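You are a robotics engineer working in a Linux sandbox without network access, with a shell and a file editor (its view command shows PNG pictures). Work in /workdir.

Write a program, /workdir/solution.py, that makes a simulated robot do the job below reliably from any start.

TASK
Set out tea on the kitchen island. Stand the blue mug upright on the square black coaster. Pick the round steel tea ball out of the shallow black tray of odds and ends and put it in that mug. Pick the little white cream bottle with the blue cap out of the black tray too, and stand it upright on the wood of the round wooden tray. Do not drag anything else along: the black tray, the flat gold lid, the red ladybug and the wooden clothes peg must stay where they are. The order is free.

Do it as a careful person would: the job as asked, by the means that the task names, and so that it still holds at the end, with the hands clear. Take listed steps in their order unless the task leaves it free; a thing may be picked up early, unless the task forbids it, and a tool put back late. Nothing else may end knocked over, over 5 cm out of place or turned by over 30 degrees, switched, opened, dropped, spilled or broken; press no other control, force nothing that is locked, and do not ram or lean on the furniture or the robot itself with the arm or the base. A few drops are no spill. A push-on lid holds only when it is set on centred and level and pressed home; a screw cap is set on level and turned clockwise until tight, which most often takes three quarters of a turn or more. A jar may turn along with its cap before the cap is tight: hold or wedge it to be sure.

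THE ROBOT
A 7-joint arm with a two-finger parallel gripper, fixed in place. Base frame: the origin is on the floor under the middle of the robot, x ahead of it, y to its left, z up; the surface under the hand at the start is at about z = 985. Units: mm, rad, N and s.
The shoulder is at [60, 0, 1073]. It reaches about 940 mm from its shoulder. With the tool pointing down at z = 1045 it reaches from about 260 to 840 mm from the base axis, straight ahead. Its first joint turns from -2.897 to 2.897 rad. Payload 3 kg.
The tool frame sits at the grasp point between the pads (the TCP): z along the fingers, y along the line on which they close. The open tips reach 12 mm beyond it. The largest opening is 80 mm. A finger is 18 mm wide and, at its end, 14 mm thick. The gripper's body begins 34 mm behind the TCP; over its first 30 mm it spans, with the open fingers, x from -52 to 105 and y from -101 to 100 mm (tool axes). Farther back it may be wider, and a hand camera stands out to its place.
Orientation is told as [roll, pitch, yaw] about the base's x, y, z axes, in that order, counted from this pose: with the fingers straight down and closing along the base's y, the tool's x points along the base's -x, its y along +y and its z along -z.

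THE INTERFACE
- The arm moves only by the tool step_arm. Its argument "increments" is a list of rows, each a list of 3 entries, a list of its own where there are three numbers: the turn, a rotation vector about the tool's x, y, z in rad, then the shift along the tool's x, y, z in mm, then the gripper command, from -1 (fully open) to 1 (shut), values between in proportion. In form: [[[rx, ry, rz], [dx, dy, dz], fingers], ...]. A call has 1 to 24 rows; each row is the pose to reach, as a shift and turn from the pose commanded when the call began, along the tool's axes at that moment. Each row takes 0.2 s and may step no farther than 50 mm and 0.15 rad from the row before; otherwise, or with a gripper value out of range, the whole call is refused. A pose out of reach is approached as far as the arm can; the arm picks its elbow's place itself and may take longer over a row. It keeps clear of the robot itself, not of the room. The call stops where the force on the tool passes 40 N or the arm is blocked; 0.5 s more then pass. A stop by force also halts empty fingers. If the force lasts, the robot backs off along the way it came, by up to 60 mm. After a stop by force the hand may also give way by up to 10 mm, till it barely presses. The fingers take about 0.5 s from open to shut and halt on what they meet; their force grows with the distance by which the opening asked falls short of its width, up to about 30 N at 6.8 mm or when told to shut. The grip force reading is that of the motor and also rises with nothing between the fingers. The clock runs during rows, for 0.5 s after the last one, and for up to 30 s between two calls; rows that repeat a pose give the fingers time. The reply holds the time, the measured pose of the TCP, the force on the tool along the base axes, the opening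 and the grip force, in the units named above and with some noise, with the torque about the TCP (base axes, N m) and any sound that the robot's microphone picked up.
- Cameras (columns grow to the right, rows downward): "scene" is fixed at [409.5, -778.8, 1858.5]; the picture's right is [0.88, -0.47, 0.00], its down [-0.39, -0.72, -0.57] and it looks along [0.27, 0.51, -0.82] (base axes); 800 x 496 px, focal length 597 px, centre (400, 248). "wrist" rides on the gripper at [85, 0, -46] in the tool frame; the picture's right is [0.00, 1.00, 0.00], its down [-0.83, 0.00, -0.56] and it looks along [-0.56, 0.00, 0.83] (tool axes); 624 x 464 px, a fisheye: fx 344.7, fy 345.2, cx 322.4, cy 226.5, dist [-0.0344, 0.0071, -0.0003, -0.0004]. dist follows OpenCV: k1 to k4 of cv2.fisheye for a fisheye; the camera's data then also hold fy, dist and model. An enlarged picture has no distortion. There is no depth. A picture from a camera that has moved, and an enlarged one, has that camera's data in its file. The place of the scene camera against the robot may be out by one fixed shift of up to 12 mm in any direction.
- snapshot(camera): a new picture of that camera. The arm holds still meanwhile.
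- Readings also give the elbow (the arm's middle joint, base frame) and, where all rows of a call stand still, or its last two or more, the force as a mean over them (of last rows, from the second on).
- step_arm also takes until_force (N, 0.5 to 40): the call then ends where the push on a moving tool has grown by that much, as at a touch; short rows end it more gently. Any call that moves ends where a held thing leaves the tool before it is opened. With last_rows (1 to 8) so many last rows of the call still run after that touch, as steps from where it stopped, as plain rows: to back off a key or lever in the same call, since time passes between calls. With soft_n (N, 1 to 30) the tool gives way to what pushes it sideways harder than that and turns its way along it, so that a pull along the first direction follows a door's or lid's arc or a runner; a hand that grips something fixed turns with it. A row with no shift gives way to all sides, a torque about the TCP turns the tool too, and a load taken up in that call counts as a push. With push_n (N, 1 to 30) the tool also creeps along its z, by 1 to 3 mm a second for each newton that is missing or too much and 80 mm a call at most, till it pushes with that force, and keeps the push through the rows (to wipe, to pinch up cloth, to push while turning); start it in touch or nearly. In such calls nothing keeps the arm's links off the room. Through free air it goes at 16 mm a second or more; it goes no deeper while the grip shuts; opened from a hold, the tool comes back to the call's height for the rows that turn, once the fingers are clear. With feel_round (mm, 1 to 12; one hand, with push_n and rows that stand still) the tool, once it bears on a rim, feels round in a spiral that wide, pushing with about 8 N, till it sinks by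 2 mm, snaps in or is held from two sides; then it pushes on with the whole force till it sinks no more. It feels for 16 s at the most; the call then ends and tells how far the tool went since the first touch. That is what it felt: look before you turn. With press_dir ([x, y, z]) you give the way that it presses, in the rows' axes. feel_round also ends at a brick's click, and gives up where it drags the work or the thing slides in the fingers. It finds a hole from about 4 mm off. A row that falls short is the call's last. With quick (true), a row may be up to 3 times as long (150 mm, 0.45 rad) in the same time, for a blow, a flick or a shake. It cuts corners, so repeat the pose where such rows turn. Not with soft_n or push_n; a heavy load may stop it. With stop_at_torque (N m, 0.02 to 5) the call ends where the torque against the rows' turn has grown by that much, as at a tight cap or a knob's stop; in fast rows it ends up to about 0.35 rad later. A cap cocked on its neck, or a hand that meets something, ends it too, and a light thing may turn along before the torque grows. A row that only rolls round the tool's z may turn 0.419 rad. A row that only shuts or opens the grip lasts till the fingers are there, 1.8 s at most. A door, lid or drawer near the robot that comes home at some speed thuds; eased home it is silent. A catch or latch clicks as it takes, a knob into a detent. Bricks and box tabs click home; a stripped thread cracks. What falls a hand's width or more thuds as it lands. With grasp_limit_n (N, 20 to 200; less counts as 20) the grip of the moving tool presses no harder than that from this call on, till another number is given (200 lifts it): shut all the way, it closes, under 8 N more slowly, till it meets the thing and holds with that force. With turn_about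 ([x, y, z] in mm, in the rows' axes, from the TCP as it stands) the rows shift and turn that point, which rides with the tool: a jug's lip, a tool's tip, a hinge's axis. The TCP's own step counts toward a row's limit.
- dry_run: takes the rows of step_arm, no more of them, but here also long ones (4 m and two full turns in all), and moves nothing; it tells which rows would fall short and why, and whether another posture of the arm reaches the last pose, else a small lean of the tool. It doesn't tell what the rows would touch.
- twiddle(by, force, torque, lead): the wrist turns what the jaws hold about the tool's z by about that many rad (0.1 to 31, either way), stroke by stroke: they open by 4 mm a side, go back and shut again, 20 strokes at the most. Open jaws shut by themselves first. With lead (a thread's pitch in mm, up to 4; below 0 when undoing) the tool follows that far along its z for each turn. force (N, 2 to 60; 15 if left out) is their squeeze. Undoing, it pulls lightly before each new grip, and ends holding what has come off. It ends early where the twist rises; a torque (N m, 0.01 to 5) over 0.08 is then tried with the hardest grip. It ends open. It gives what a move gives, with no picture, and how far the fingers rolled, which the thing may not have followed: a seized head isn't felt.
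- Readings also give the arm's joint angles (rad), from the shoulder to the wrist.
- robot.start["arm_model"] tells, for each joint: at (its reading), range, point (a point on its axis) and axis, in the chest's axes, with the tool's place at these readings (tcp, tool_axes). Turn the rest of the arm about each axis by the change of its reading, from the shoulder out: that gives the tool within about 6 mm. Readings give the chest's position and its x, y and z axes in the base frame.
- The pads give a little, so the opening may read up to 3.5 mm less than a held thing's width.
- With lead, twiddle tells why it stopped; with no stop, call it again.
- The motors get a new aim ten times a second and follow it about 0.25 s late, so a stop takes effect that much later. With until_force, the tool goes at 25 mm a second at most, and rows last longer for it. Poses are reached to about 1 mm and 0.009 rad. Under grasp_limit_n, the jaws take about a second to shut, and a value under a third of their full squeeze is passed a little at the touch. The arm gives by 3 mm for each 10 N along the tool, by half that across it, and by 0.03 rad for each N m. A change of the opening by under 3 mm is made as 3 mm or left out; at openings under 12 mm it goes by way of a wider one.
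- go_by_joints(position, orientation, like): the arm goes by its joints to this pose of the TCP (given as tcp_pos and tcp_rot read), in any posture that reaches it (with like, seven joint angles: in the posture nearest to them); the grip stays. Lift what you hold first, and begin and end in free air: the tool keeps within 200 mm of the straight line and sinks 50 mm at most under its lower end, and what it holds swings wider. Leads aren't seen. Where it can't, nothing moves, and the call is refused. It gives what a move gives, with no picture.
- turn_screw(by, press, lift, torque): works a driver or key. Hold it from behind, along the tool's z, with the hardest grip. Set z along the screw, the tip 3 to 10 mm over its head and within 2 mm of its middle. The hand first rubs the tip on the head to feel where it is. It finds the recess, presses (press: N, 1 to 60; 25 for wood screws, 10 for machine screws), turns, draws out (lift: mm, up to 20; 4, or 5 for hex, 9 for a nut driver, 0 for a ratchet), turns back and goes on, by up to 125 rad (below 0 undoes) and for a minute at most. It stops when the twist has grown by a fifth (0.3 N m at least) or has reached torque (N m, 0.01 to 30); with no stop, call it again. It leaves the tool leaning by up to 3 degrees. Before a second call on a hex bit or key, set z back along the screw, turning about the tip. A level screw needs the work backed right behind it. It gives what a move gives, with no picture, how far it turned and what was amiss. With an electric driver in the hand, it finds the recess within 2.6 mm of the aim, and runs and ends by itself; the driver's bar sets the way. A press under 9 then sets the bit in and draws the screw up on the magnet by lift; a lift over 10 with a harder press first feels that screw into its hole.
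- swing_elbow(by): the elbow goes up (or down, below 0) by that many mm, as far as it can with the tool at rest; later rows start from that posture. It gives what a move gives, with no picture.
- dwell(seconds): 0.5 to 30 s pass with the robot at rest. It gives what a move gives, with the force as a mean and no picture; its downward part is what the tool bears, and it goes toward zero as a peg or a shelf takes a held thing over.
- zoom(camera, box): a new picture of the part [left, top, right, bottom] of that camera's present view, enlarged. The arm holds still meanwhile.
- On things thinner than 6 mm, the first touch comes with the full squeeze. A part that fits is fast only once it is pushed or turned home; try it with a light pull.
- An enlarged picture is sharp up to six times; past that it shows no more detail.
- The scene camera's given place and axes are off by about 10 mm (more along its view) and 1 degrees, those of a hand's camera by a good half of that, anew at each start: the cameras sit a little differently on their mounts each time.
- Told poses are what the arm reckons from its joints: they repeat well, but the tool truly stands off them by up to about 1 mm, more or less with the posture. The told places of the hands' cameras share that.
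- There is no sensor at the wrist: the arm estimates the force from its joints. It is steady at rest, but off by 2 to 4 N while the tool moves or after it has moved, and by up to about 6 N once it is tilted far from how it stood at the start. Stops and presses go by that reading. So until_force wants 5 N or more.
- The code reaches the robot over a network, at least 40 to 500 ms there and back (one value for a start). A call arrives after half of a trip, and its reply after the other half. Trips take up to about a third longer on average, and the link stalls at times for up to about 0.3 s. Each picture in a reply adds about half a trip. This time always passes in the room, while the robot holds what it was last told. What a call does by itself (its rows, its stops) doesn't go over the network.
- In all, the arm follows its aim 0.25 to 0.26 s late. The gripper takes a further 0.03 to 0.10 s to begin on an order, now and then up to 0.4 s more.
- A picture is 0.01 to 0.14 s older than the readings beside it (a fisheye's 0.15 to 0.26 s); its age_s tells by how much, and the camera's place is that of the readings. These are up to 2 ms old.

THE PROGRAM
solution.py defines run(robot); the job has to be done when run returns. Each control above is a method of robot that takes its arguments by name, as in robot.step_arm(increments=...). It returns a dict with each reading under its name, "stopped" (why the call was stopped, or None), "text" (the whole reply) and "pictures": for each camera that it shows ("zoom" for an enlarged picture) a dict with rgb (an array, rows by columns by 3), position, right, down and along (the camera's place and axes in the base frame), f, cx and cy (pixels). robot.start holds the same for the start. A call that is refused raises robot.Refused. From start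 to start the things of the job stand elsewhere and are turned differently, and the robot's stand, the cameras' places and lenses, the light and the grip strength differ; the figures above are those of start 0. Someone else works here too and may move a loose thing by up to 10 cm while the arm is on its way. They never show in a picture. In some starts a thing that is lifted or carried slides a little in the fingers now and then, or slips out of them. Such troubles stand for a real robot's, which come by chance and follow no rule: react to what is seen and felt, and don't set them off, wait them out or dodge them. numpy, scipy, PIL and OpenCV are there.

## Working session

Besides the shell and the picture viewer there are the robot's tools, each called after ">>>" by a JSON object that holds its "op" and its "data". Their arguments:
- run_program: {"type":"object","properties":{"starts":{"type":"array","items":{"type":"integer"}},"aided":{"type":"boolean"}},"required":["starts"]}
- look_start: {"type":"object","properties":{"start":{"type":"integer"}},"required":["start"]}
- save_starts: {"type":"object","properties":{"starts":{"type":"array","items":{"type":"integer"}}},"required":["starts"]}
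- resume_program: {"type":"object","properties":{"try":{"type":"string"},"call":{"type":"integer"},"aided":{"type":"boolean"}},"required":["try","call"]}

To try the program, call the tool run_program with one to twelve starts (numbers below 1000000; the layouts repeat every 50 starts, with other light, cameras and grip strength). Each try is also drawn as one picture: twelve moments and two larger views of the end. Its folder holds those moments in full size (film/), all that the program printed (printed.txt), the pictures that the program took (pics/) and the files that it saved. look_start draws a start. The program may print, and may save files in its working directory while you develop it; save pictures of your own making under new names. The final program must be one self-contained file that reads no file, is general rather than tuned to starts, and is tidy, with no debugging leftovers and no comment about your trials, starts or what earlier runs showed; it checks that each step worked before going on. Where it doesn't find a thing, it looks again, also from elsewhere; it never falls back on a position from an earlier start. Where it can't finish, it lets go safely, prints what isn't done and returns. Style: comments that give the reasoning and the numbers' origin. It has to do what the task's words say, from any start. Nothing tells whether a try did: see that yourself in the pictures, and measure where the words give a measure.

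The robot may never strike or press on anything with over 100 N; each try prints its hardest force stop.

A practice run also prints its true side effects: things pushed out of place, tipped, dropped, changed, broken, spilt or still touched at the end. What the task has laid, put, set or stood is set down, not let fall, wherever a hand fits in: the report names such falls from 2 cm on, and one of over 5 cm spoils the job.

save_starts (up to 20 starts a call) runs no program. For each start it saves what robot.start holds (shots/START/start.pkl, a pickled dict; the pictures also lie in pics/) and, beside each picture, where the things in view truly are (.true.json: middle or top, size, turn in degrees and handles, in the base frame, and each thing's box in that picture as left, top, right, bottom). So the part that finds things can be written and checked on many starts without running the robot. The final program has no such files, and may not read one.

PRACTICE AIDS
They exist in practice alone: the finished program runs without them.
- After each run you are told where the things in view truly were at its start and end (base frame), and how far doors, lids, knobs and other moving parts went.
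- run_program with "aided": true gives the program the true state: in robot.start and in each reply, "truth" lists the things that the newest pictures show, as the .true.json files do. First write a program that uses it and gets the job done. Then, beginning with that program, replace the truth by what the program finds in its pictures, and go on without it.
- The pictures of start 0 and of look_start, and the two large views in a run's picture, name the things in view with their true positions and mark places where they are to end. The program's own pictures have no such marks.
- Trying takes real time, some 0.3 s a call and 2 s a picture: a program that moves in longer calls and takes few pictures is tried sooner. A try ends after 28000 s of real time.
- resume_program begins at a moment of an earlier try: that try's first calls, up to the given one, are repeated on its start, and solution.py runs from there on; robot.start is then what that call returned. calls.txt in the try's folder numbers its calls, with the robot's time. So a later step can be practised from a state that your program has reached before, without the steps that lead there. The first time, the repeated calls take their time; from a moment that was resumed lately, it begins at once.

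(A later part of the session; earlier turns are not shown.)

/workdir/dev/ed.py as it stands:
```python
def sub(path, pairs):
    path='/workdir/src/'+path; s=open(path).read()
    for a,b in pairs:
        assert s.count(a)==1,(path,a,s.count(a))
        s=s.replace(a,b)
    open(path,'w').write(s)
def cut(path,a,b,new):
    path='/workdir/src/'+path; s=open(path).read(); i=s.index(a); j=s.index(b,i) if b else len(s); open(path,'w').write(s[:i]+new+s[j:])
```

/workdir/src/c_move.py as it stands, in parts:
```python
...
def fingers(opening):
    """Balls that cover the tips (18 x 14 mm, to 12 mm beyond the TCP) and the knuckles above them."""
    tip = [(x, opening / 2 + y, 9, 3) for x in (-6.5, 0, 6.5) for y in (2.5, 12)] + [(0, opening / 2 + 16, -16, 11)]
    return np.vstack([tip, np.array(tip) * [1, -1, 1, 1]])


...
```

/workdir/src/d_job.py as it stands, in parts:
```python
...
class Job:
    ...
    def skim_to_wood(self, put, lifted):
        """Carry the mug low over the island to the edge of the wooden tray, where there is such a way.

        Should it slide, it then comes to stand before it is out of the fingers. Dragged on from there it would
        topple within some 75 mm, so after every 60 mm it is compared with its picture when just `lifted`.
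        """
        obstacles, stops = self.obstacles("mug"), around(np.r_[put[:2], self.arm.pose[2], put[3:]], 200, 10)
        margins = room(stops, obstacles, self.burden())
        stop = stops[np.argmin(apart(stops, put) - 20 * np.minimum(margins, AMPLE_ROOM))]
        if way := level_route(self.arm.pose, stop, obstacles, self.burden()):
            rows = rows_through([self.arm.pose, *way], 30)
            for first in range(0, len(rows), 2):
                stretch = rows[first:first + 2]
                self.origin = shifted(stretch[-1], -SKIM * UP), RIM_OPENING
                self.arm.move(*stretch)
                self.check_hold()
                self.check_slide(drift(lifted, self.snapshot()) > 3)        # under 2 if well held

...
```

```bash
cd /workdir; sed -n 278,388p src/d_job.py; cat src/z_dev.py; cat build.sh
```

```text
        The tray is known to be round the lid, so its best match counts even if it is poor, as before calibration.
        """
        ahead = bearing(self.middle("lid"))
        views = [self.look_at(self.middle("lid"), 340, ahead - np.pi / 2)]
        lid = find(views, "lid", self.at["lid"], 120, TRAY_FLOOR, 0.5)
        tray = None if lid is None else find(views, "tray", lid, 100, ISLAND, 0.15)
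        if tray is None:
            raise Trouble("the black tray is not where it seemed to be")
        for quarter, slant in enumerate((0.4, 0.1, 0.4)):
            views.append(self.look_at(tray[:3] + 50 * UP, 250, ahead + quarter * np.pi / 2, slant))
        marks = {"lid": lid,
                 "bottle": clearest(views, "bottle", tray, 130, TRAY_FLOOR).place,
                 "flange": clearest(views, "flange", tray, 110, TRAY_FLOOR).place,
                 "mug": clearest(views, "mug", self.at["mug"], 80, ISLAND).place}
        marks = {name: place for name, place in marks.items() if place is not None}
        calibrate(views, marks)
        if not self.note(views, "tray", lid, 100, ISLAND):
            raise Trouble("the black tray is not to be seen")
        self.note(views, "ladybug", self.at["tray"], 110, TRAY_FLOOR)
        middle = np.r_[self.at["tray"][:2], TRAY_FLOOR, 0]      # where to begin looking for what was missed so far
        self.at.update(bottle=marks.get("bottle", middle), ball=marks.get("flange", middle.copy()))

    def survey_wooden_tray(self):
        """Measure the wooden tray and what is on it, adding views from other sides until all has been seen.

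        The first view is from far and low, as the hand may not come near the flowers before the vase is known,
        and from above they hide it.
        """
        views, yaw = [], None
        for _ in range(7):
            if self.vase_doubt:
                views.append(self.look_at(self.middle("vase"), 430, yaw, 0.9, but=["vase"]))
            else:
                views.append(self.look_at(self.at.get("wood", self.at["vase"])[:3] + 40 * UP, 340, yaw, 0.45))
            yaw = self.arm.pose[5] + 1.3
            if not self.note(views, "vase", self.at["vase"], 40 + self.vase_doubt, WOOD):
                if len(views) == 3:
                    break
                continue
            self.vase_doubt = 0.0
            if not self.note(views, "wood", self.at["vase"], WOOD_RADIUS - 30, ISLAND):
                continue
            self.note(views, "candle", self.at["wood"], WOOD_RADIUS - 30, WOOD)
            self.note(views[-1:], "coaster", self.at["wood"], WOOD_RADIUS + 100, self.level)
            if len(views) >= 3 and {"candle", "coaster"} <= self.at.keys():
                return
        if missing := {"wood", "coaster"} - self.at.keys():
            raise Trouble(f"not to be seen: {', '.join(sorted(missing))}")

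    def survey(self):
        pictures = self.robot.start["pictures"].values()
        for tries_left in (2, 1, 0):
            try:
                self.find_roughly(pictures)
                self.survey_black_tray()
                self.survey_wooden_tray()
                self.locate_mug()
                return
            except Trouble as trouble:
                if not tries_left:
                    raise
                print(f"Surveying again: {trouble}")
                self.at, self.vase_doubt, pictures = {}, 90.0, []
                self.rise(FLOWER_TOP + 60)

    # Taking and leaving.

    def take_hold(self, name, grip, widths, load):
        """From just above `grip`: reach down, shut the fingers, and check the width that they hold."""
        opening = self.arm.opening
        if self.arm.feel(grip, 8) and np.linalg.norm((self.arm.pose - grip)[:3]) > 4:
            raise Trouble(f"the fingers met something on their way to the {name}")
        if not widths[0] < self.arm.grip(0) < widths[1]:
            self.arm.grip(opening)
            raise Trouble(f"the fingers did not close on the {name}")
        self.held, self.load, self.origin = name, in_hand(load, grip), (grip, opening)

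    def lift(self, height):
        self.arm.move(shifted(self.origin[0], height * UP), step=12)
        self.check_hold()

    def check_hold(self):
        if self.arm.width < 2:
            raise Trouble(f"the {self.held} slipped out of the fingers")

    def check_slide(self, has_slid):
        """A thing that has slid once would not outlast another slide, so it is set down, to be taken anew."""
        if has_slid and self.regrips_left:
            self.regrips_left -= 1
            trouble = Trouble(f"the {self.held} has slid in the fingers")
            self.note_load()
            self.set_down(*self.origin)
            raise trouble

    def set_down(self, pose, opening):
        """Lower the held thing until it stands, as it may have slid in the fingers, and let go."""
        self.check_hold()
        if not self.arm.feel(shifted(pose, -14 * UP), 7 if self.held == "mug" else 5):
            raise Trouble(f"nothing bears the {self.held} here")
        self.let_go(opening)

    def let_go(self, opening):
        self.arm.grip(opening)
        self.held, self.load = None, NOTHING
        self.arm.move(backed_off(self.arm.pose), step=15)

    def rise(self, z):
        """Go up to that height, drawing the arm in as far as its reach calls for."""
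        if z > self.arm.pose[2]:
            inward = unit((SHOULDER - self.arm.pose[:3]) * [1, 1, 0])


_run = run
def run(robot):
    import sys, pickle, time, traceback, inspect
    sys.stdout = open("out.txt", "w", buffering=1)
    log = []; T = {}; moves = []
    N = {'mug':'mug','slate coaster':'coaster','tea ball':'ball','miniature bottle':'bottle','canning lid':'lid','ladybug magnet':'ladybug','black drip tray':'tray','wooden turntable tray':'wood','orange vase':'vase','jar candle':'candle','clothes peg':'peg'}
    def upd(r):
        for o in r.get('truth') or []:
            n = N.get(o['name'])
            if not n: continue
            y = np.radians(o['yaw']); c = np.array(o['centre'][:2], float)
            if n == 'mug': c -= 19.5*np.array([np.cos(y), np.sin(y)])
            q = np.r_[c, o['centre'][2]-20 if n == 'ball' else o['foot_top_z'][0], y, o['tilt']]
            if n in T and np.linalg.norm(q[:3]-T[n][:3]) > 4: print('   ~', n, (q-T[n])[:3].round(), 'z', q[2], 'tilt', o['tilt'])
            T[n] = q
    upd(robot.start)
    class R:
        Refused = robot.Refused; start = robot.start
        def __getattr__(s, k): return getattr(robot, k)
        def snapshot(s, camera):
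            r = robot.snapshot(camera=camera); upd(r)
            tag = '<'.join(f.function for f in inspect.stack()[2:5])
            log.append((tag, r['pictures'][camera], dict(T), J[0].mount.copy(), np.median(J[0].casts, 0), {k: v.copy() for k, v in J[0].at.items()}))
            print('#%d' % (len(log)-1), tag, J[0].arm.pose[:3].round(), np.degrees(J[0].arm.pose[3:]).round(), 't', J[0].arm.readings['time_s'])
            return r
        def go_by_joints(s, **k):
            q = J[0].arm.readings['joint angles']
            try: r = robot.go_by_joints(**k)
            except robot.Refused as e: print('UNTWIST refused', q, e); raise
            print('UNTWIST', q, '->', r['joint angles'], r['tcp_pos'], r['stopped']); return r
        def step_arm(s, **k):
            p0 = J[0].arm.pose.copy(); r = robot.step_arm(**k); moves.append((p0, k, {a: b for a, b in r.items() if a not in ('pictures', 'truth')}))
            if 'short' in r['text'] or 'reach' in r['text']: print('    TEXT', r['text'][:900].replace('\n', ' | '))
            if r['stopped'] or not np.any([i[1] for i in k['increments']]): print('    arm', r['tcp_pos'], 'w', r['gripper_width'], 'F', r['ft_force'], (r['stopped'] or '')[:60])
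            return r
    J = []; init = Job.__init__
    def init2(s, r): J.append(s); init(s, r)
    Job.__init__ = init2
    keep = {k: getattr(Job, k) for k in ('take_hold', 'lift', 'set_down')}; G = {}
    def rel(s, tag):
        if not robot.start.get('truth'): return
        r = robot.snapshot(camera='wrist'); n = s.held
        o = [o for o in r['truth'] if N.get(o['name']) == n]
        log.append((tag, r['pictures']['wrist'], dict(T), s.mount.copy(), np.median(s.casts, 0), {k: v.copy() for k, v in s.at.items()}))
        if not o: print('REL #%d' % (len(log)-1), n, tag, 'unseen', s.arm.width); return
        d = (np.array(o[0]['centre']) - s.arm.pose[:3]) @ tool_axes(s.arm.pose)
        print('REL #%d' % (len(log)-1), n, tag, 'lean %.0f w %.1f' % (-np.degrees(s.arm.pose[4]), s.arm.width), (d - G['d']).round(), 'tilt', o[0]['tilt'])
    def pu(s, name, grip, *a):
        if name in T:
            c = T[name][:3] + {'mug': 46, 'bottle': 62.5, 'ball': 20}[name] * UP + (name == 'mug') * 19.5 * heading(T[name][3]); G['d'] = (c - grip[:3]) @ tool_axes(grip)
        keep['take_hold'](s, name, grip, *a)
    def lf(s, h): keep['lift'](s, h); rel(s, 'lifted')
    def sd(s, *a): rel(s, 'hover'); keep['set_down'](s, *a)
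    Job.take_hold, Job.lift, Job.set_down = pu, lf, sd
    _find = find
    def find2(views, name, around, radius, level, enough=None):
        if 'calibrate' in [f.function for f in inspect.stack(0)[1:3]] or 'survey_black_tray' in [f.function for f in inspect.stack(0)[2:4]]: return _find(views, name, around, radius, level, enough)
        q = _find(views, name, around, radius, level, -9)
        if q is None: print('    find', name, 'not in view'); return None
        sc = max([match(v, LOOKS[name], q) for v in views if v.shows(q[:3]+LOOKS[name].height*UP)[0]] or [0]); ok = sc >= (enough or LOOKS[name].enough)
        print('    find', name, '%.2f' % sc, 'err %s' % (q-T[name][:4])[:3].round(1) if name in T else q[:3].round(), '' if ok else 'NO')
        return q if ok else None
    globals()['find'] = find2
    _hd = handle_direction
    def hd(v, m):
        h = _hd(v, m); print('    handle', h if h is None or 'mug' not in T else np.degrees(wrap(h-T['mug'][3])).round()); return h
    globals()['handle_direction'] = hd
    _drift = drift
    def dr(a, b):
        x = _drift(a, b); print('DRIFT %.1f' % x); return x
    globals()['drift'] = dr
    _sag = sag
    def sg(a, b):
        x = _sag(a, b); print('SAG %.1f' % x); return x
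    globals()['sag'] = sg
    t0 = time.process_time()
    try: globals().get('experiment', _run)(R())
    except Exception: traceback.print_exc(file=sys.stdout)
    finally:
        Job.__init__ = init; [setattr(Job, k, v) for k, v in keep.items()]; globals().update(find=_find, handle_direction=_hd, drift=_drift, sag=_sag)
    print('cpu', round(time.process_time()-t0), 'mount', J[0].mount.round(3)); pickle.dump(log, open('log.pkl', 'wb')); pickle.dump(moves, open('moves.pkl', 'wb'))
#!/bin/sh
cd /workdir/src; cat a_head.py b_see.py c_move.py d_job.py $@ > ../solution.py; python -m pyflakes ../solution.py 2>/dev/null; python -c "import ast;ast.parse(open('/workdir/solution.py').read())"; wc -l ../solution.py
```

```bash
cd /workdir; cat src/b_see.py
```

```text
# ---------------------------------------------------------------------------------------------- seeing

def colour_cast(rgb):
    """The camera's tint in log colour: the commonest near-grey among the brighter, unclipped pixels."""
    pixels = cv2.GaussianBlur(rgb, (0, 0), 1.5)[::2, ::2].reshape(-1, 3).astype(float)
    pixels = pixels[pixels.max(1) < 248]
    tints = np.log(pixels[pixels.mean(1) >= np.median(pixels.mean(1))] + 8)
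    tints -= tints[:, 1:2]
    cast = np.zeros(3)
    for width in (0.1, 0.07, 0.05, 0.05):
        weights = np.exp(-0.5 * ((tints - cast) ** 2).sum(1) / width ** 2) + 1e-12
        cast = weights @ tints / weights.sum()
    return cast


class View:
    """A picture that can be read at points of the room.

    `mount` corrects the told place of the camera: a shift and a turn in the camera's own axes. All views of
    one camera share that array, so a calibration holds for earlier views too.
    """

    def __init__(self, picture, cast, mount):
        self.mount = mount
        self.told_eye = np.array(picture["position"], float)
        self.told_axes = np.array([picture[key] for key in ("right", "down", "along")], float)
        self.focal = np.array([picture["f"], picture.get("fy", picture["f"])])
        self.centre = np.array([picture["cx"], picture["cy"]])
        self.fisheye = picture.get("dist")

        # Differences of log colours don't change with the brightness; the 8 quiets the grain in the dark.
        rgb = cv2.GaussianBlur(picture["rgb"].astype(np.float32), (0, 0), 0.7)
        logs = np.log(rgb + 8) - cast.astype(np.float32)
        r, g, b = np.moveaxis(logs, 2, 0)
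        light = (r + g + b) / 3
        gold = np.clip(np.minimum(g - b, g - b - 2 * (r - g - 0.2)), 0, 1)
        self.channels = {
            "light": light,
            "dark": -light,
            "blue": np.clip(np.minimum(b - r, 3 * np.minimum(g - r + 0.02, b - g)), -0.05, 0.6),
            "red": np.clip(r - np.maximum(g, b) - 0.3, 0, 1),
            "gold": gold,
            "gold or glare": gold + 0.4 * light,
            "orange": np.clip(np.minimum(r - g, g - b), 0, 1),
            "tan": np.clip(r - b, 0, 0.3) + 0.5 * np.minimum(light - np.percentile(light, 85) + 0.25, 0),
            "white": light - 2 * np.abs(r - b - 0.08),
            "grey": np.clip((0.5 - np.ptp(logs, axis=2)) / 0.2, 0, 1),
            "in sight": np.ones_like(light),
        }
        # The direction of edges, as cosine and sine of twice its angle, so that it is the same whichever side
        # is the brighter. The square root evens out the grain, which stays under a slope of 0.15 a pixel.
        even = np.sqrt(cv2.GaussianBlur(rgb, (0, 0), 0.7))
        dx, dy = cv2.Sobel(even, -1, 1, 0) / 8, cv2.Sobel(even, -1, 0, 1) / 8
        xx, yy, xy = [cv2.GaussianBlur(part.mean(2), (0, 0), 1.2) for part in (dx * dx, dy * dy, dx * dy)]
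        self.channels["slope"] = np.sqrt(xx + yy)
        self.channels["edge cos"] = (xx - yy) / (xx + yy + 0.15 ** 2)
        self.channels["edge sin"] = 2 * xy / (xx + yy + 0.15 ** 2)

    @property
    def eye(self):
        return self.told_eye + self.mount[:3] @ self.told_axes

    @property
    def axes(self):
        return Rotation.from_rotvec(self.mount[3:]).as_matrix() @ self.told_axes

    def project(self, points):
        seen = (points - self.eye) @ self.axes.T
        if self.fisheye is None:
            scale = 1 / np.maximum(seen[..., 2], 1e-3)
        else:
            off_axis = np.hypot(seen[..., 0], seen[..., 1]) + 1e-9
            angle = np.minimum(np.arctan2(off_axis, seen[..., 2]), 1.5)
            scale = angle * np.polyval([*self.fisheye[::-1], 1], angle * angle) / off_axis
        return seen[..., :2] * scale[..., None] * self.focal + self.centre

    def read(self, channel, points):
        """The channel's value where the points show; NaN outside the picture."""
        pixels = self.project(points)
        return map_coordinates(self.channels[channel], [pixels[..., 1], pixels[..., 0]], order=1, cval=np.nan)

    def shows(self, points):
        return np.isfinite(self.read("light", np.atleast_2d(points)))

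    def hide(self, cylinders):
        """Mark what lies behind these upright cylinders (x, y, radius, bottom, top) as out of sight."""
        for x, y, radius, *ends in cylinders:
            rings = np.vstack([[x, y, z] + (radius + 3) * heading(circle(24)) for z in ends])
            cv2.fillConvexPoly(self.channels["in sight"], cv2.convexHull(self.project(rings).astype(np.int32)), 0)

    def in_sight(self, points):
        return np.nan_to_num(self.read("in sight", points), nan=1)

    def pixel_size(self, points):
        return np.linalg.norm(points - self.eye, axis=-1, keepdims=True) / self.focal[0]

    def step_down(self, channel, points, outward, gap):
        """By how much the channel falls across an outline, from `gap` inside it to `gap` outside."""
        return np.nan_to_num(self.read(channel, points - gap * outward) - self.read(channel, points + gap * outward))

    def edge_across(self, points, outward):
        """1 where an edge runs along the outline, -1 where one crosses it, 0 where there is none."""
        x, y = np.moveaxis(unit(self.project(points + outward) - self.project(points)), -1, 0)
        cos, sin = self.read("edge cos", points), self.read("edge sin", points)
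        return np.nan_to_num(cos * (x * x - y * y) + sin * 2 * x * y)


# An outline is a function of places and the eye. It gives points on the thing's silhouette and, for each, the
# direction out of the thing, square to the line of sight.

def prism(corners, normals, low, high):
    """An upright prism shows its lower edge on the side of the eye and its upper edge on the far side."""
    def outline(places, eye):
        x, y = heading(places[..., 3:]), heading(places[..., 3:] + np.pi / 2)
        points = places[..., None, :3] + corners[:, :1] * x + corners[:, 1:2] * y
        out = normals[:, :1] * x + normals[:, 1:2] * y
        points = points + np.where(dot(eye - points, out) > 0, low, high) * UP
        return points, unit(np.cross(np.cross(UP, out), eye - points))
    return outline


def disc(radius, low, high, count, facing=1):
    return prism(radius * heading(circle(count)), facing * heading(circle(count)), low, high)


def slab(size, low, high, count):
    along, half = np.linspace(-0.4, 0.4, count), np.full(count, 0.5)     # short of the rounded corners
    corners = np.vstack([np.c_[along, half], np.c_[along, -half], np.c_[half, along], np.c_[-half, along]])
    return prism(corners * size, np.repeat([[0, 1], [0, -1], [1, 0], [-1, 0]], count, 0), low, high)


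def flanks(radius, low, high, count):
    """The two lines along which the sight grazes an upright cylinder."""
    def outline(places, eye):
        to_eye = (eye - places[..., None, :3]) * [1, 1, 0]
        cos = radius / np.maximum(np.linalg.norm(to_eye, axis=-1, keepdims=True), radius)
        sin = np.repeat([1, -1], count)[:, None] * np.sqrt(1 - cos * cos)
        out = cos * unit(to_eye) + sin * unit(np.cross(UP, to_eye))
        heights = np.where(cos < 1, np.tile(np.linspace(low, high, count), 2)[:, None], high)
        return places[..., None, :3] + radius * out + heights * UP, out
    return outline


def sphere(radius, height, count):
    def outline(places, eye):
        centre = places[..., None, :3] + height * UP
        to_eye = unit(eye - centre)
        side = unit(np.cross([1, 0, 0], to_eye))
        out = np.cos(circle(count))[:, None] * side + np.sin(circle(count))[:, None] * np.cross(to_eye, side)
        return centre + radius * out, out
    return outline


def joined(*parts):
    def outline(places, eye):
        points, outward = zip(*[part(places, eye) for part in parts])
        return np.concatenate(points, -2), np.concatenate(outward, -2)
    return outline


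# How a thing looks: its outline; the channel that marks it and the step in it that counts as a full edge; how
# far to either side of the outline that is read; the height to aim at; the share of a perfect match that counts
# as found, about midway between the thing and clutter; the turn after which it looks the same (0 if round);
# and what must show beside the outline (channel, value, how far inside it; outside if below 0).
Look = namedtuple("Look", "outline channel contrast gap height enough period fills", defaults=(0, ()))
Sight = namedtuple("Sight", "score place")
LOOKS = {
    # The inner edge of the blue rim against the white inside is the one line that shows from every side.
    "mug": Look(disc(36.7, 93, 93, 32, facing=-1), "blue", 0.15, 1.7, 92, 0.6),
    "bottle": Look(joined(disc(8.5, 107.7, 126.2, 16), flanks(8.5, 111, 122, 3)), "blue", 0.2, 2, 115, 0.65),
    # Polished steel has no colour of its own, so the ball is told by the direction of its edge, and from a lamp's
    # glint by the detail that it mirrors. Its measures lie between those of the flange level and on edge.
    "ball": Look(sphere(19.5, 19, 32), None, None, 1.5, 19, 0.42, fills=[("grey", 1, 10), ("slope", 0.3, 10)]),
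    "flange": Look(disc(21.7, 21.7, 21.7, 24), "light", 0.45, 1.5, 20, 0.65, fills=[("grey", 1, 8)]),
    "lid": Look(disc(34.8, 3.8, 5, 32), "gold or glare", 0.25, 4, 4, 0.65, fills=[("gold", 0.15, 12), ("grey", 1, -8)]),
    "ladybug": Look(sphere(15, 4, 24), "red", 0.25, 4, 4, 0.6),
    "tray": Look(slab(TRAY_SIZE, 22, 25, 10), "dark", 0.3, 4, 25, 0.35, period=np.pi),
    "coaster": Look(slab(COASTER_SIDE, 3.5, 7.7, 8), "dark", 0.5, 4, 8, 0.7, period=np.pi / 2),
    "wood": Look(disc(WOOD_RADIUS, 17, 31, 48), "tan", 0.12, 8, 31, 0.4),
    "vase": Look(joined(flanks(40, 25, 145, 9), disc(37, 3, 160, 8)), "orange", 0.12, 8, 90, 0.65,
                 fills=[("orange", 0.2, 25)]),
    "candle": Look(joined(flanks(45, 20, 85, 5), disc(44, 3, 94, 16)), "white", 0.15, 6, 50, 0.7),
}


def match(view, look, places):
    """How well the picture fits the thing at each of the places: 1 if its whole outline shows.

    What is known to be hidden doesn't count against it, as long as some two fifths of the outline are left.
    """
    points, outward = look.outline(places, view.eye)
    if look.channel is None:
        fits = view.edge_across(points, outward)
    else:
        gap = np.maximum(look.gap, 1.1 * view.pixel_size(places[..., None, :3]))
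        fits = np.clip(view.step_down(look.channel, points, outward, gap) / look.contrast, -0.5, 1)
    in_sight = view.in_sight(points)
    fit = (fits * in_sight).mean(-1) / np.maximum(in_sight.mean(-1), 0.42)
    for channel, value, depth in look.fills:
        inside = view.read(channel, points[..., ::3, :] - depth * outward[..., ::3, :])
        fit = fit * np.nan_to_num(np.minimum(inside / value, 1), nan=1).mean(-1)
    return fit


def edges(view, look, place, reach):
    """The outline, how far outside of it the picture's edge lies at each point, and how clear that edge is."""
    points, outward = look.outline(place, view.eye)
    pixel = view.pixel_size(points).mean()
    span = max(reach * look.gap, 2.5 * pixel)
    offsets, gap = np.linspace(-span, span, 25), max(pixel, span / 5)
    steps = view.step_down(look.channel, points[:, None] + offsets[:, None] * outward[:, None], outward[:, None], gap)
    top = steps.max(1)
    near_top = np.abs(offsets - offsets[steps.argmax(1), None]) <= 2 * gap
    peak = np.maximum(steps - 0.7 * top[:, None], 0) * near_top + 1e-12
    clarity = np.clip(top / look.contrast - 0.2, 0, 1) * view.in_sight(points)
    return points, outward, peak @ offsets / peak.sum(1), clarity


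def robust_fit(equations, stiffness, rest=0.0):
    """Least squares over (rows, values, weights) that lets go of outliers; `stiffness` draws it toward `rest`."""
    rows, values, clarity = [np.concatenate(part) for part in zip(*equations)]
    weights = clarity
    for _ in range(8):
        solution = np.linalg.solve(rows.T @ (rows * weights[:, None]) + np.diag(stiffness),
                                   rows.T @ (weights * values) + stiffness * rest)
        misfit = np.abs(values - rows @ solution)
        weights = clarity / (1 + (misfit / max(2.5 * np.median(misfit), 0.2)) ** 2) ** 2
    return solution


def plateau(values, fits):
    """The middle of the values that fit about as well as the best."""
    return np.average(values, 0, np.exp(20 * (fits - fits.max())))


def sharpen(views, look, place):
    """Bring a place from the search grid to a fraction of a pixel."""
    place = place.copy()
    if look.channel is None:
        near = around(place, 4, 0.5)
        return plateau(near, np.mean([match(view, look, near) for view in views], 0))
    for reach in (2, 1.2, 1):
        equations = []
        for view in views:
            points, outward, offset, clarity = edges(view, look, place, reach)
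            turning = np.cross(points - place[:3], outward)[:, 2] * (look.period > 0)
            equations.append((np.c_[outward[:, :2], turning], offset, clarity))
        place[[0, 1, 3]] += robust_fit(equations, np.full(3, 0.05))
    return place


def find(views, name, near, radius, level, enough=None):
    """The named thing's place within `radius` of `near`, or None. `level` is the height of its foot, or a
    function that gives it for points [x, y]."""
    look = LOOKS[name]
    points = patch(near, radius, 1.2 * look.gap)
    points = np.c_[points, level(points) if callable(level) else np.full(len(points), level)]
    points = points[np.any([view.shows(points + look.height * UP) for view in views], 0)]
    if not len(points):
        return None
    turns = np.arange(0, look.period, np.radians(5)) if look.period else [0.0]
    places = np.c_[np.repeat(points, len(turns), 0), np.tile(turns, len(points))]
    batches = np.array_split(places, len(places) // 2000 + 1)
    best = places[np.concatenate([sum(match(view, look, batch) for view in views) for batch in batches]).argmax()]
    views = [view for view in views if view.shows(best[:3] + look.height * UP)[0]]
    place = sharpen(views, look, best)
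    score = max(match(view, look, place) for view in views)     # other things may hide it in some views
    return place if score >= (enough or look.enough) else None


def clearest(views, name, near, radius, level):
    """The match and the place in the one view that shows the thing best, for views that don't agree as yet."""
    places = [(view, find([view], name, near, radius, level)) for view in views]
    sights = [Sight(match(view, LOOKS[name], place), place) for view, place in places if place is not None]
    return max(sights, key=lambda sight: sight.score, default=Sight(0, None))


def calibrate(views, places):
    """Find how the hand camera really sits on its mount, and correct the views and the rough `places`.

    Things of known height must show at one place from all sides. The task gives the mount's error as some
    5 mm, more along the view, and half a degree; that is the prior.
    """
    mount, count = views[0].mount, 2 * len(places)
    stiffness = np.r_[0.3 / np.array([4, 4, 9, 0.008, 0.008, 0.008]) ** 2, np.full(count, 1e-4)]
    for radius in (40, 12, 5):
        equations = []
        for index, (name, place) in enumerate(places.items()):
            for view in views:
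                seen = find([view], name, place, radius, place[2])
                if seen is not None:
                    points, outward, offset, clarity = edges(view, LOOKS[name], seen, 1)
                    rows = np.c_[-outward @ view.axes.T, np.cross(points - view.eye, outward) @ view.axes.T,
                                 np.zeros((len(points), count))]
                    rows[:, 6 + 2 * index:8 + 2 * index] = outward[:, :2]
                    equations.append((rows, offset + outward @ (seen - place)[:3], clarity))
        if len(equations) < 5:      # two numbers a sighting, against the mount's six and two things' places
            raise Trouble("too few things in sight to calibrate the hand camera")
        change = robust_fit(equations, stiffness, np.r_[-mount, np.zeros(count)])
        mount += change[:6]
        for place, shift in zip(places.values(), change[6:].reshape(-1, 2)):
            place[:2] += shift


def handle_direction(views, mug):
    """Where the handle points, or None if it doesn't show. Only sight lines that miss the mug's body count."""
    angles = circle(120)
    points = mug[:3] + HANDLE[:, :1] * heading(angles)[:, None] + HANDLE[:, 1:] * UP
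    votes = np.zeros(len(angles))
    for view in views:
        beside = np.ones(points.shape[:2], bool)
        for z in mug[2] + np.linspace(0, MUG_HEIGHT, 12):
            crossing = view.eye + (points - view.eye) * (z - view.eye[2]) / (points[..., 2:] - view.eye[2])
            beside &= apart(crossing, mug) > MUG_RADIUS + 3
        blue = np.clip(view.read("blue", points) / 0.12 - 1, -1, 1)
        votes += (np.nan_to_num(blue) * beside).sum(1)
    votes = sum(np.roll(votes, shift) for shift in (-1, 0, 1)) / 3       # the handle is some 9 degrees wide
    return angles[votes.argmax()] if votes.max() >= 2 else None


def holds_ball(view, mug):
    """In its own shadow the ball's outline is weak, but it fills the mug's plain floor with detail: the mean
    slope there is 0.19 or more with it, and 0.13 at the most, from glare, without it."""
    floor = patch(mug, 24, 1)
    return view.read("slope", np.c_[floor, np.full(len(floor), mug[2] + MUG_FLOOR)]).mean() > 0.16


def sag(view, bottle):
    """How far below its reckoned place the bottle hangs in the fingers."""
    drops = np.arange(-4, 32)
    return plateau(drops, match(view, LOOKS["bottle"], bottle - drops[:, None] * np.r_[UP, 0]))


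def drift(before, after):
    """By how many pixels the held mug's outline has moved between two pictures; four are about a millimetre."""
    outlines = []
    for view in (before, after):
        blue = cv2.GaussianBlur(view.channels["blue"], (0, 0), 2)
        mug = (blue > np.percentile(blue, 97) / 2).astype(np.uint8)
        outlines.append(cv2.morphologyEx(mug, cv2.MORPH_GRADIENT, np.ones((2, 2), np.uint8)))
    return np.median(cv2.distanceTransform(1 - outlines[1], cv2.DIST_L2, 3)[outlines[0] > 0])
```

```bash
cd /workdir/dev; python - <<'E'
from ed import *
sub('d_job.py',[("""        Should it slide, it then comes to stand before it is out of the fingers. Dragged on from there it would
        topple within some 75 mm, so after every 60 mm it is compared with its picture when just `lifted`.
""","""        Should it slide, it then comes to stand before it is out of the fingers. Dragged on, its foot could catch
        on an edge and topple it, so after every 60 mm it is compared with its picture when just `lifted`.
""")])
E
cd ..; grep -n -A5 "def skim_to_wood" src/d_job.py; ./build.sh z_dev.py
```

```text
587:    def skim_to_wood(self, put, lifted):
588-        """Carry the mug low over the island to the edge of the wooden tray, where there is such a way.
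589-
590-        Should it slide, it then comes to stand before it is out of the fingers. Dragged on, its foot could catch
591-        on an edge and topple it, so after every 60 mm it is compared with its picture when just `lifted`.
592-        """
1424 ../solution.py
```

>>> {"op": "run_program", "data": {"starts": [468,463,310,360,107,112,213,501,505,509,514,516], "aided": true}}

```text
start 468: the program ran to its end; ended at 327 s after 136 calls; force stops 0; side effects: none; picture: runs/035_start468/film.png
truly, at the start (base frame, mm): mug middle [938.0, -35.0, 1031.0], turned -172.0 degrees; slate coaster middle [685.0, 276.0, 1020.0], turned 16.0 degrees; tea ball middle [539.0, -20.0, 1009.0], turned 0.0 degrees; miniature bottle middle [622.0, -10.0, 1051.0], turned 0.0 degrees; wooden turntable tray middle [670.0, 381.0, 1002.0], turned -4.0 degrees; canning lid middle [477.0, -20.0, 990.0], turned 0.0 degrees; ladybug magnet middle [579.0, 8.0, 998.0], turned 0.0 degrees; clothes peg middle [594.0, -60.0, 994.0], turned 0.0 degrees; black drip tray middle [539.0, -20.0, 997.0], turned 0.0 degrees; dried flower bunch middle [740.0, 371.0, 1182.0], turned -4.0 degrees
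truly, at the end (base frame, mm): mug middle [674.0, 263.0, 1070.0], turned -131.0 degrees; slate coaster middle [686.0, 276.0, 1020.0], turned 16.0 degrees; tea ball middle [689.0, 275.0, 1050.0], turned 11.0 degrees; miniature bottle middle [550.0, 382.0, 1078.0], turned 2.0 degrees; wooden turntable tray middle [671.0, 381.0, 1002.0], turned -4.0 degrees; canning lid middle [477.0, -20.0, 990.0], turned 0.0 degrees; ladybug magnet middle [584.0, 10.0, 998.0], turned 0.0 degrees; clothes peg middle [594.0, -60.0, 994.0], turned 0.0 degrees; black drip tray middle [539.0, -20.0, 997.0], turned 0.0 degrees; dried flower bunch middle [740.0, 371.0, 1182.0], turned -4.0 degrees

start 463: the program ran to its end; ended at 244 s after 104 calls; force stops 0; side effects: none; picture: runs/035_start463/film.png
truly, at the start (base frame, mm): mug middle [731.0, 332.0, 1031.0], turned -65.0 degrees; slate coaster middle [408.0, 577.0, 1020.0], turned 61.0 degrees; tea ball middle [514.0, 264.0, 1009.0], turned 45.0 degrees; miniature bottle middle [566.0, 329.0, 1051.0], turned 45.0 degrees; wooden turntable tray middle [324.0, 640.0, 1002.0], turned 41.0 degrees; canning lid middle [470.0, 220.0, 990.0], turned 45.0 degrees; ladybug magnet middle [523.0, 312.0, 998.0], turned 45.0 degrees; clothes peg middle [581.0, 274.0, 994.0], turned 45.0 degrees; black drip tray middle [514.0, 264.0, 997.0], turned 45.0 degrees; dried flower bunch middle [380.0, 682.0, 1182.0], turned 41.0 degrees; orange vase middle [380.0, 682.0, 1107.0], turned 41.0 degrees; jar candle middle [275.0, 650.0, 1063.0], turned 41.0 degrees; woven place mat middle [344.0, 631.0, 986.0], turned 41.0 degrees
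truly, at the end (base frame, mm): mug middle [417.0, 559.0, 1070.0], turned -64.0 degrees; slate coaster middle [408.0, 577.0, 1020.0], turned 61.0 degrees; tea ball middle [415.0, 589.0, 1052.0], turned 25.0 degrees; miniature bottle middle [283.0, 541.0, 1078.0], turned 45.0 degrees; wooden turntable tray middle [324.0, 640.0, 1002.0], turned 41.0 degrees; canning lid middle [470.0, 220.0, 990.0], turned 45.0 degrees; ladybug magnet middle [523.0, 312.0, 998.0], turned 45.0 degrees; clothes peg middle [581.0, 274.0, 994.0], turned 45.0 degrees; black drip tray middle [514.0, 264.0, 997.0], turned 45.0 degrees; dried flower bunch middle [380.0, 682.0, 1182.0], turned 41.0 degrees
truly, parts that move: right island drawer slides from 0 (shut) to 360 (open) mm: 0 at the start, 0 to 0 on the way, 0 at the end

start 310: the program ran to its end; ended at 365 s after 170 calls; force stops 0; side effects: none; picture: runs/035_start310/film.png
truly, at the start (base frame, mm): mug middle [576.0, 703.0, 1031.0], turned -90.0 degrees; slate coaster middle [337.0, 798.0, 1020.0], turned 61.0 degrees; tea ball middle [443.0, 485.0, 1009.0], turned 45.0 degrees; miniature bottle middle [494.0, 551.0, 1051.0], turned 45.0 degrees; wooden turntable tray middle [252.0, 861.0, 1002.0], turned 41.0 degrees; canning lid middle [399.0, 441.0, 990.0], turned 45.0 degrees; ladybug magnet middle [451.0, 533.0, 998.0], turned 45.0 degrees; clothes peg middle [510.0, 496.0, 994.0], turned 45.0 degrees; black drip tray middle [443.0, 485.0, 997.0], turned 45.0 degrees
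truly, at the end (base frame, mm): mug middle [341.0, 779.0, 1070.0], turned -76.0 degrees; slate coaster middle [336.0, 798.0, 1020.0], turned 61.0 degrees; tea ball middle [326.0, 796.0, 1047.0], turned 72.0 degrees; miniature bottle middle [193.0, 781.0, 1078.0], turned 45.0 degrees; wooden turntable tray middle [252.0, 861.0, 1002.0], turned 41.0 degrees; canning lid middle [399.0, 441.0, 990.0], turned 45.0 degrees; ladybug magnet middle [451.0, 533.0, 998.0], turned 45.0 degrees; clothes peg middle [510.0, 496.0, 994.0], turned 45.0 degrees; black drip tray middle [443.0, 485.0, 997.0], turned 45.0 degrees

start 360: the program ran to its end; ended at 251 s after 106 calls; force stops 0; side effects: none; picture: runs/035_start360/film.png
truly, at the start (base frame, mm): mug middle [576.0, 703.0, 1031.0], turned -90.0 degrees; slate coaster middle [336.0, 798.0, 1020.0], turned 61.0 degrees; tea ball middle [443.0, 485.0, 1009.0], turned 45.0 degrees; miniature bottle middle [494.0, 551.0, 1051.0], turned 45.0 degrees; wooden turntable tray middle [252.0, 861.0, 1002.0], turned 41.0 degrees; canning lid middle [399.0, 441.0, 990.0], turned 45.0 degrees; ladybug magnet middle [451.0, 533.0, 998.0], turned 45.0 degrees; clothes peg middle [510.0, 496.0, 994.0], turned 45.0 degrees; black drip tray middle [443.0, 485.0, 997.0], turned 45.0 degrees
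truly, at the end (base frame, mm): mug middle [335.0, 780.0, 1070.0], turned -89.0 degrees; slate coaster middle [336.0, 798.0, 1020.0], turned 61.0 degrees; miniature bottle middle [191.0, 781.0, 1078.0], turned 45.0 degrees; wooden turntable tray middle [252.0, 861.0, 1002.0], turned 41.0 degrees; canning lid middle [399.0, 441.0, 990.0], turned 45.0 degrees; ladybug magnet middle [451.0, 533.0, 998.0], turned 45.0 degrees; clothes peg middle [510.0, 496.0, 994.0], turned 45.0 degrees; black drip tray middle [443.0, 485.0, 997.0], turned 45.0 degrees

start 107: the program ran to its end; ended at 206 s after 105 calls; force stops 0; side effects: none; picture: runs/035_start107/film.png
truly, at the start (base frame, mm): mug middle [583.0, -229.0, 1031.0], turned -158.0 degrees; slate coaster middle [596.0, 213.0, 1020.0], turned 16.0 degrees; tea ball middle [450.0, -83.0, 1009.0], turned 0.0 degrees; miniature bottle middle [533.0, -73.0, 1051.0], turned 0.0 degrees; wooden turntable tray middle [581.0, 318.0, 1002.0], turned -4.0 degrees; canning lid middle [388.0, -83.0, 990.0], turned 0.0 degrees; ladybug magnet middle [490.0, -55.0, 998.0], turned 0.0 degrees; clothes peg middle [505.0, -123.0, 994.0], turned 0.0 degrees; black drip tray middle [450.0, -83.0, 997.0], turned 0.0 degrees; dried flower bunch middle [651.0, 308.0, 1182.0], turned -4.0 degrees; jar candle middle [554.0, 360.0, 1063.0], turned -4.0 degrees; orange vase middle [651.0, 308.0, 1107.0], turned -4.0 degrees; woven place mat middle [590.0, 297.0, 986.0], turned -4.0 degrees
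truly, at the end (base frame, mm): mug middle [578.0, 208.0, 1070.0], turned -159.0 degrees; slate coaster middle [596.0, 214.0, 1020.0], turned 16.0 degrees; tea ball middle [610.0, 213.0, 1051.0], turned 7.0 degrees; miniature bottle middle [482.0, 279.0, 1078.0], turned 0.0 degrees; wooden turntable tray middle [581.0, 318.0, 1002.0], turned -4.0 degrees; canning lid middle [388.0, -83.0, 990.0], turned 0.0 degrees; ladybug magnet middle [490.0, -55.0, 998.0], turned 0.0 degrees; clothes peg middle [505.0, -123.0, 994.0], turned 0.0 degrees; black drip tray middle [450.0, -83.0, 997.0], turned 0.0 degrees; dried flower bunch middle [651.0, 308.0, 1182.0], turned -4.0 degrees

start 112: the program ran to its end; ended at 251 s after 121 calls; force stops 0; side effects: none; picture: runs/035_start112/film.png
truly, at the start (base frame, mm): mug middle [837.0, -302.0, 1031.0], turned 17.0 degrees; slate coaster middle [596.0, 138.0, 1020.0], turned 16.0 degrees; tea ball middle [450.0, -158.0, 1009.0], turned 0.0 degrees; miniature bottle middle [533.0, -148.0, 1051.0], turned 0.0 degrees; wooden turntable tray middle [581.0, 243.0, 1002.0], turned -4.0 degrees; canning lid middle [388.0, -158.0, 990.0], turned 0.0 degrees; ladybug magnet middle [490.0, -130.0, 998.0], turned 0.0 degrees; clothes peg middle [505.0, -198.0, 994.0], turned 0.0 degrees; black drip tray middle [450.0, -158.0, 997.0], turned 0.0 degrees; dried flower bunch middle [651.0, 233.0, 1182.0], turned -4.0 degrees; jar candle middle [554.0, 285.0, 1063.0], turned -4.0 degrees; orange vase middle [651.0, 233.0, 1107.0], turned -4.0 degrees; woven place mat middle [590.0, 222.0, 986.0], turned -4.0 degrees
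truly, at the end (base frame, mm): mug middle [593.0, 156.0, 1070.0], turned 99.0 degrees; slate coaster middle [596.0, 139.0, 1020.0], turned 16.0 degrees; tea ball middle [601.0, 142.0, 1047.0], turned 78.0 degrees; miniature bottle middle [482.0, 204.0, 1078.0], turned 0.0 degrees; wooden turntable tray middle [581.0, 243.0, 1002.0], turned -4.0 degrees; canning lid middle [388.0, -158.0, 990.0], turned 0.0 degrees; ladybug magnet middle [490.0, -130.0, 998.0], turned 0.0 degrees; clothes peg middle [505.0, -198.0, 994.0], turned 0.0 degrees; black drip tray middle [450.0, -157.0, 997.0], turned 0.0 degrees; dried flower bunch middle [651.0, 233.0, 1182.0], turned -4.0 degrees

start 213: the program ran to its end; ended at 265 s after 120 calls; force stops 0; side effects: none; picture: runs/035_start213/film.png
truly, at the start (base frame, mm): mug middle [731.0, 332.0, 1031.0], turned -65.0 degrees; slate coaster middle [408.0, 577.0, 1020.0], turned 61.0 degrees; tea ball middle [514.0, 264.0, 1009.0], turned 45.0 degrees; miniature bottle middle [566.0, 329.0, 1051.0], turned 45.0 degrees; wooden turntable tray middle [324.0, 640.0, 1002.0], turned 41.0 degrees; canning lid middle [470.0, 220.0, 990.0], turned 45.0 degrees; ladybug magnet middle [523.0, 312.0, 998.0], turned 45.0 degrees; clothes peg middle [581.0, 274.0, 994.0], turned 45.0 degrees; black drip tray middle [514.0, 264.0, 997.0], turned 45.0 degrees
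truly, at the end (base frame, mm): mug middle [412.0, 558.0, 1070.0], turned -74.0 degrees; slate coaster middle [408.0, 577.0, 1020.0], turned 61.0 degrees; tea ball middle [403.0, 580.0, 1047.0], turned -104.0 degrees; miniature bottle middle [274.0, 542.0, 1078.0], turned 45.0 degrees; wooden turntable tray middle [324.0, 640.0, 1002.0], turned 41.0 degrees; canning lid middle [470.0, 220.0, 990.0], turned 45.0 degrees; ladybug magnet middle [523.0, 312.0, 998.0], turned 45.0 degrees; clothes peg middle [581.0, 274.0, 994.0], turned 45.0 degrees; black drip tray middle [514.0, 264.0, 997.0], turned 45.0 degrees; dried flower bunch middle [380.0, 682.0, 1182.0], turned 41.0 degrees

start 501: the program ran to its end; ended at 389 s after 196 calls; force stops 0; side effects: none; picture: runs/035_start501/film.png
truly, at the start (base frame, mm): mug middle [896.0, 25.0, 1031.0], turned 149.0 degrees; slate coaster middle [646.0, 417.0, 1020.0], turned 16.0 degrees; tea ball middle [500.0, 121.0, 1009.0], turned 0.0 degrees; miniature bottle middle [583.0, 131.0, 1051.0], turned 0.0 degrees; wooden turntable tray middle [631.0, 522.0, 1002.0], turned -4.0 degrees; canning lid middle [438.0, 121.0, 990.0], turned 0.0 degrees; ladybug magnet middle [540.0, 149.0, 998.0], turned 0.0 degrees; clothes peg middle [555.0, 81.0, 994.0], turned 0.0 degrees; black drip tray middle [500.0, 121.0, 997.0], turned 0.0 degrees
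truly, at the end (base frame, mm): mug middle [627.0, 422.0, 1070.0], turned 168.0 degrees; slate coaster middle [646.0, 417.0, 1020.0], turned 16.0 degrees; tea ball middle [637.0, 421.0, 1047.0], turned -67.0 degrees; miniature bottle middle [530.0, 482.0, 1078.0], turned -3.0 degrees; wooden turntable tray middle [631.0, 522.0, 1002.0], turned -4.0 degrees; canning lid middle [438.0, 121.0, 990.0], turned 0.0 degrees; ladybug magnet middle [540.0, 149.0, 998.0], turned 0.0 degrees; clothes peg middle [555.0, 81.0, 994.0], turned 0.0 degrees; black drip tray middle [500.0, 121.0, 997.0], turned 0.0 degrees
truly, parts that move: right island drawer slides from 0 (shut) to 360 (open) mm: 0 at the start, 0 to 0 on the way, 0 at the end; left island drawer slides from 0 (shut) to 360 (open) mm: 0 at the start, 0 to 0 on the way, 0 at the end

start 505: the program ran to its end; ended at 226 s after 111 calls; force stops 0; side effects: none; picture: runs/035_start505/film.png
truly, at the start (base frame, mm): mug middle [528.0, 593.0, 1031.0], turned 143.0 degrees; slate coaster middle [120.0, 723.0, 1020.0], turned 61.0 degrees; tea ball middle [226.0, 410.0, 1009.0], turned 45.0 degrees; miniature bottle middle [278.0, 476.0, 1051.0], turned 45.0 degrees; wooden turntable tray middle [36.0, 786.0, 1002.0], turned 41.0 degrees; canning lid middle [182.0, 366.0, 990.0], turned 45.0 degrees; ladybug magnet middle [235.0, 458.0, 998.0], turned 45.0 degrees; clothes peg middle [293.0, 421.0, 994.0], turned 45.0 degrees; black drip tray middle [226.0, 410.0, 997.0], turned 45.0 degrees
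truly, at the end (base frame, mm): mug middle [105.0, 736.0, 1070.0], turned 139.0 degrees; slate coaster middle [120.0, 723.0, 1020.0], turned 61.0 degrees; tea ball middle [126.0, 738.0, 1052.0], turned 35.0 degrees; miniature bottle middle [-3.0, 687.0, 1078.0], turned 45.0 degrees; wooden turntable tray middle [36.0, 786.0, 1002.0], turned 41.0 degrees; canning lid middle [182.0, 366.0, 990.0], turned 45.0 degrees; ladybug magnet middle [235.0, 458.0, 998.0], turned 45.0 degrees; clothes peg middle [293.0, 421.0, 994.0], turned 45.0 degrees; black drip tray middle [226.0, 410.0, 997.0], turned 45.0 degrees

start 509: the program ran to its end; ended at 260 s after 122 calls; force stops 0; side effects: none; picture: runs/035_start509/film.png
truly, at the start (base frame, mm): mug middle [741.0, 580.0, 1031.0], turned -11.0 degrees; slate coaster middle [237.0, 554.0, 1020.0], turned -48.0 degrees; tea ball middle [419.0, 288.0, 1009.0], turned 45.0 degrees; miniature bottle middle [471.0, 354.0, 1051.0], turned 45.0 degrees; wooden turntable tray middle [229.0, 664.0, 1002.0], turned 41.0 degrees; canning lid middle [375.0, 244.0, 990.0], turned 45.0 degrees; ladybug magnet middle [428.0, 336.0, 998.0], turned 45.0 degrees; clothes peg middle [486.0, 298.0, 994.0], turned 45.0 degrees; black drip tray middle [419.0, 288.0, 997.0], turned 45.0 degrees; dried flower bunch middle [285.0, 706.0, 1182.0], turned 41.0 degrees; jar candle middle [180.0, 675.0, 1063.0], turned 41.0 degrees
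truly, at the end (base frame, mm): mug middle [254.0, 550.0, 1070.0], turned -10.0 degrees; slate coaster middle [237.0, 554.0, 1020.0], turned -48.0 degrees; tea ball middle [228.0, 552.0, 1048.0], turned 77.0 degrees; miniature bottle middle [109.0, 613.0, 1078.0], turned 45.0 degrees; wooden turntable tray middle [229.0, 664.0, 1002.0], turned 41.0 degrees; canning lid middle [375.0, 244.0, 990.0], turned 45.0 degrees; ladybug magnet middle [428.0, 336.0, 998.0], turned 45.0 degrees; clothes peg middle [486.0, 298.0, 994.0], turned 45.0 degrees; black drip tray middle [419.0, 288.0, 997.0], turned 45.0 degrees; dried flower bunch middle [285.0, 706.0, 1182.0], turned 41.0 degrees

start 514: the program ran to its end; ended at 294 s after 130 calls; force stops 0; side effects: none; picture: runs/035_start514/film.png
truly, at the start (base frame, mm): mug middle [503.0, 131.0, 1031.0], turned 122.0 degrees; slate coaster middle [519.0, 525.0, 1020.0], turned -29.0 degrees; tea ball middle [206.0, 419.0, 1009.0], turned -45.0 degrees; miniature bottle middle [272.0, 367.0, 1051.0], turned -45.0 degrees; wooden turntable tray middle [583.0, 609.0, 1002.0], turned -49.0 degrees; canning lid middle [163.0, 462.0, 990.0], turned -45.0 degrees; ladybug magnet middle [255.0, 410.0, 998.0], turned -45.0 degrees; clothes peg middle [217.0, 351.0, 994.0], turned -45.0 degrees; black drip tray middle [206.0, 419.0, 997.0], turned -45.0 degrees
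truly, at the end (base frame, mm): mug middle [509.0, 541.0, 1070.0], turned 123.0 degrees; slate coaster middle [519.0, 525.0, 1020.0], turned -29.0 degrees; tea ball middle [512.0, 534.0, 1048.0], turned -26.0 degrees; miniature bottle middle [492.0, 649.0, 1078.0], turned -56.0 degrees; wooden turntable tray middle [583.0, 609.0, 1002.0], turned -49.0 degrees; canning lid middle [163.0, 462.0, 990.0], turned -45.0 degrees; ladybug magnet middle [255.0, 410.0, 998.0], turned -45.0 degrees; clothes peg middle [217.0, 351.0, 994.0], turned -45.0 degrees; black drip tray middle [206.0, 419.0, 997.0], turned -45.0 degrees; dried flower bunch middle [625.0, 553.0, 1182.0], turned -49.0 degrees

start 516: the program ran to its end; ended at 233 s after 114 calls; force stops 0; side effects: none; picture: runs/035_start516/film.png
truly, at the start (base frame, mm): mug middle [144.0, 347.0, 1031.0], turned 108.0 degrees; slate coaster middle [610.0, 220.0, 1020.0], turned -119.0 degrees; tea ball middle [504.0, 533.0, 1009.0], turned -135.0 degrees; miniature bottle middle [452.0, 467.0, 1051.0], turned -135.0 degrees; wooden turntable tray middle [695.0, 156.0, 1002.0], turned -139.0 degrees; canning lid middle [548.0, 576.0, 990.0], turned -135.0 degrees; ladybug magnet middle [496.0, 484.0, 998.0], turned -135.0 degrees; clothes peg middle [437.0, 522.0, 994.0], turned -135.0 degrees; black drip tray middle [504.0, 533.0, 997.0], turned -135.0 degrees; dried flower bunch middle [638.0, 114.0, 1182.0], turned -139.0 degrees
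truly, at the end (base frame, mm): mug middle [613.0, 238.0, 1070.0], turned 78.0 degrees; slate coaster middle [611.0, 220.0, 1020.0], turned -119.0 degrees; tea ball middle [609.0, 221.0, 1050.0], turned -164.0 degrees; miniature bottle middle [734.0, 267.0, 1078.0], turned 175.0 degrees; wooden turntable tray middle [695.0, 156.0, 1002.0], turned -139.0 degrees; canning lid middle [548.0, 576.0, 990.0], turned -135.0 degrees; ladybug magnet middle [496.0, 484.0, 998.0], turned -135.0 degrees; clothes peg middle [437.0, 522.0, 994.0], turned -135.0 degrees; black drip tray middle [504.0, 533.0, 997.0], turned -135.0 degrees; dried flower bunch middle [638.0, 114.0, 1182.0], turned -139.0 degrees; orange vase middle [638.0, 114.0, 1107.0], turned -139.0 degrees
```

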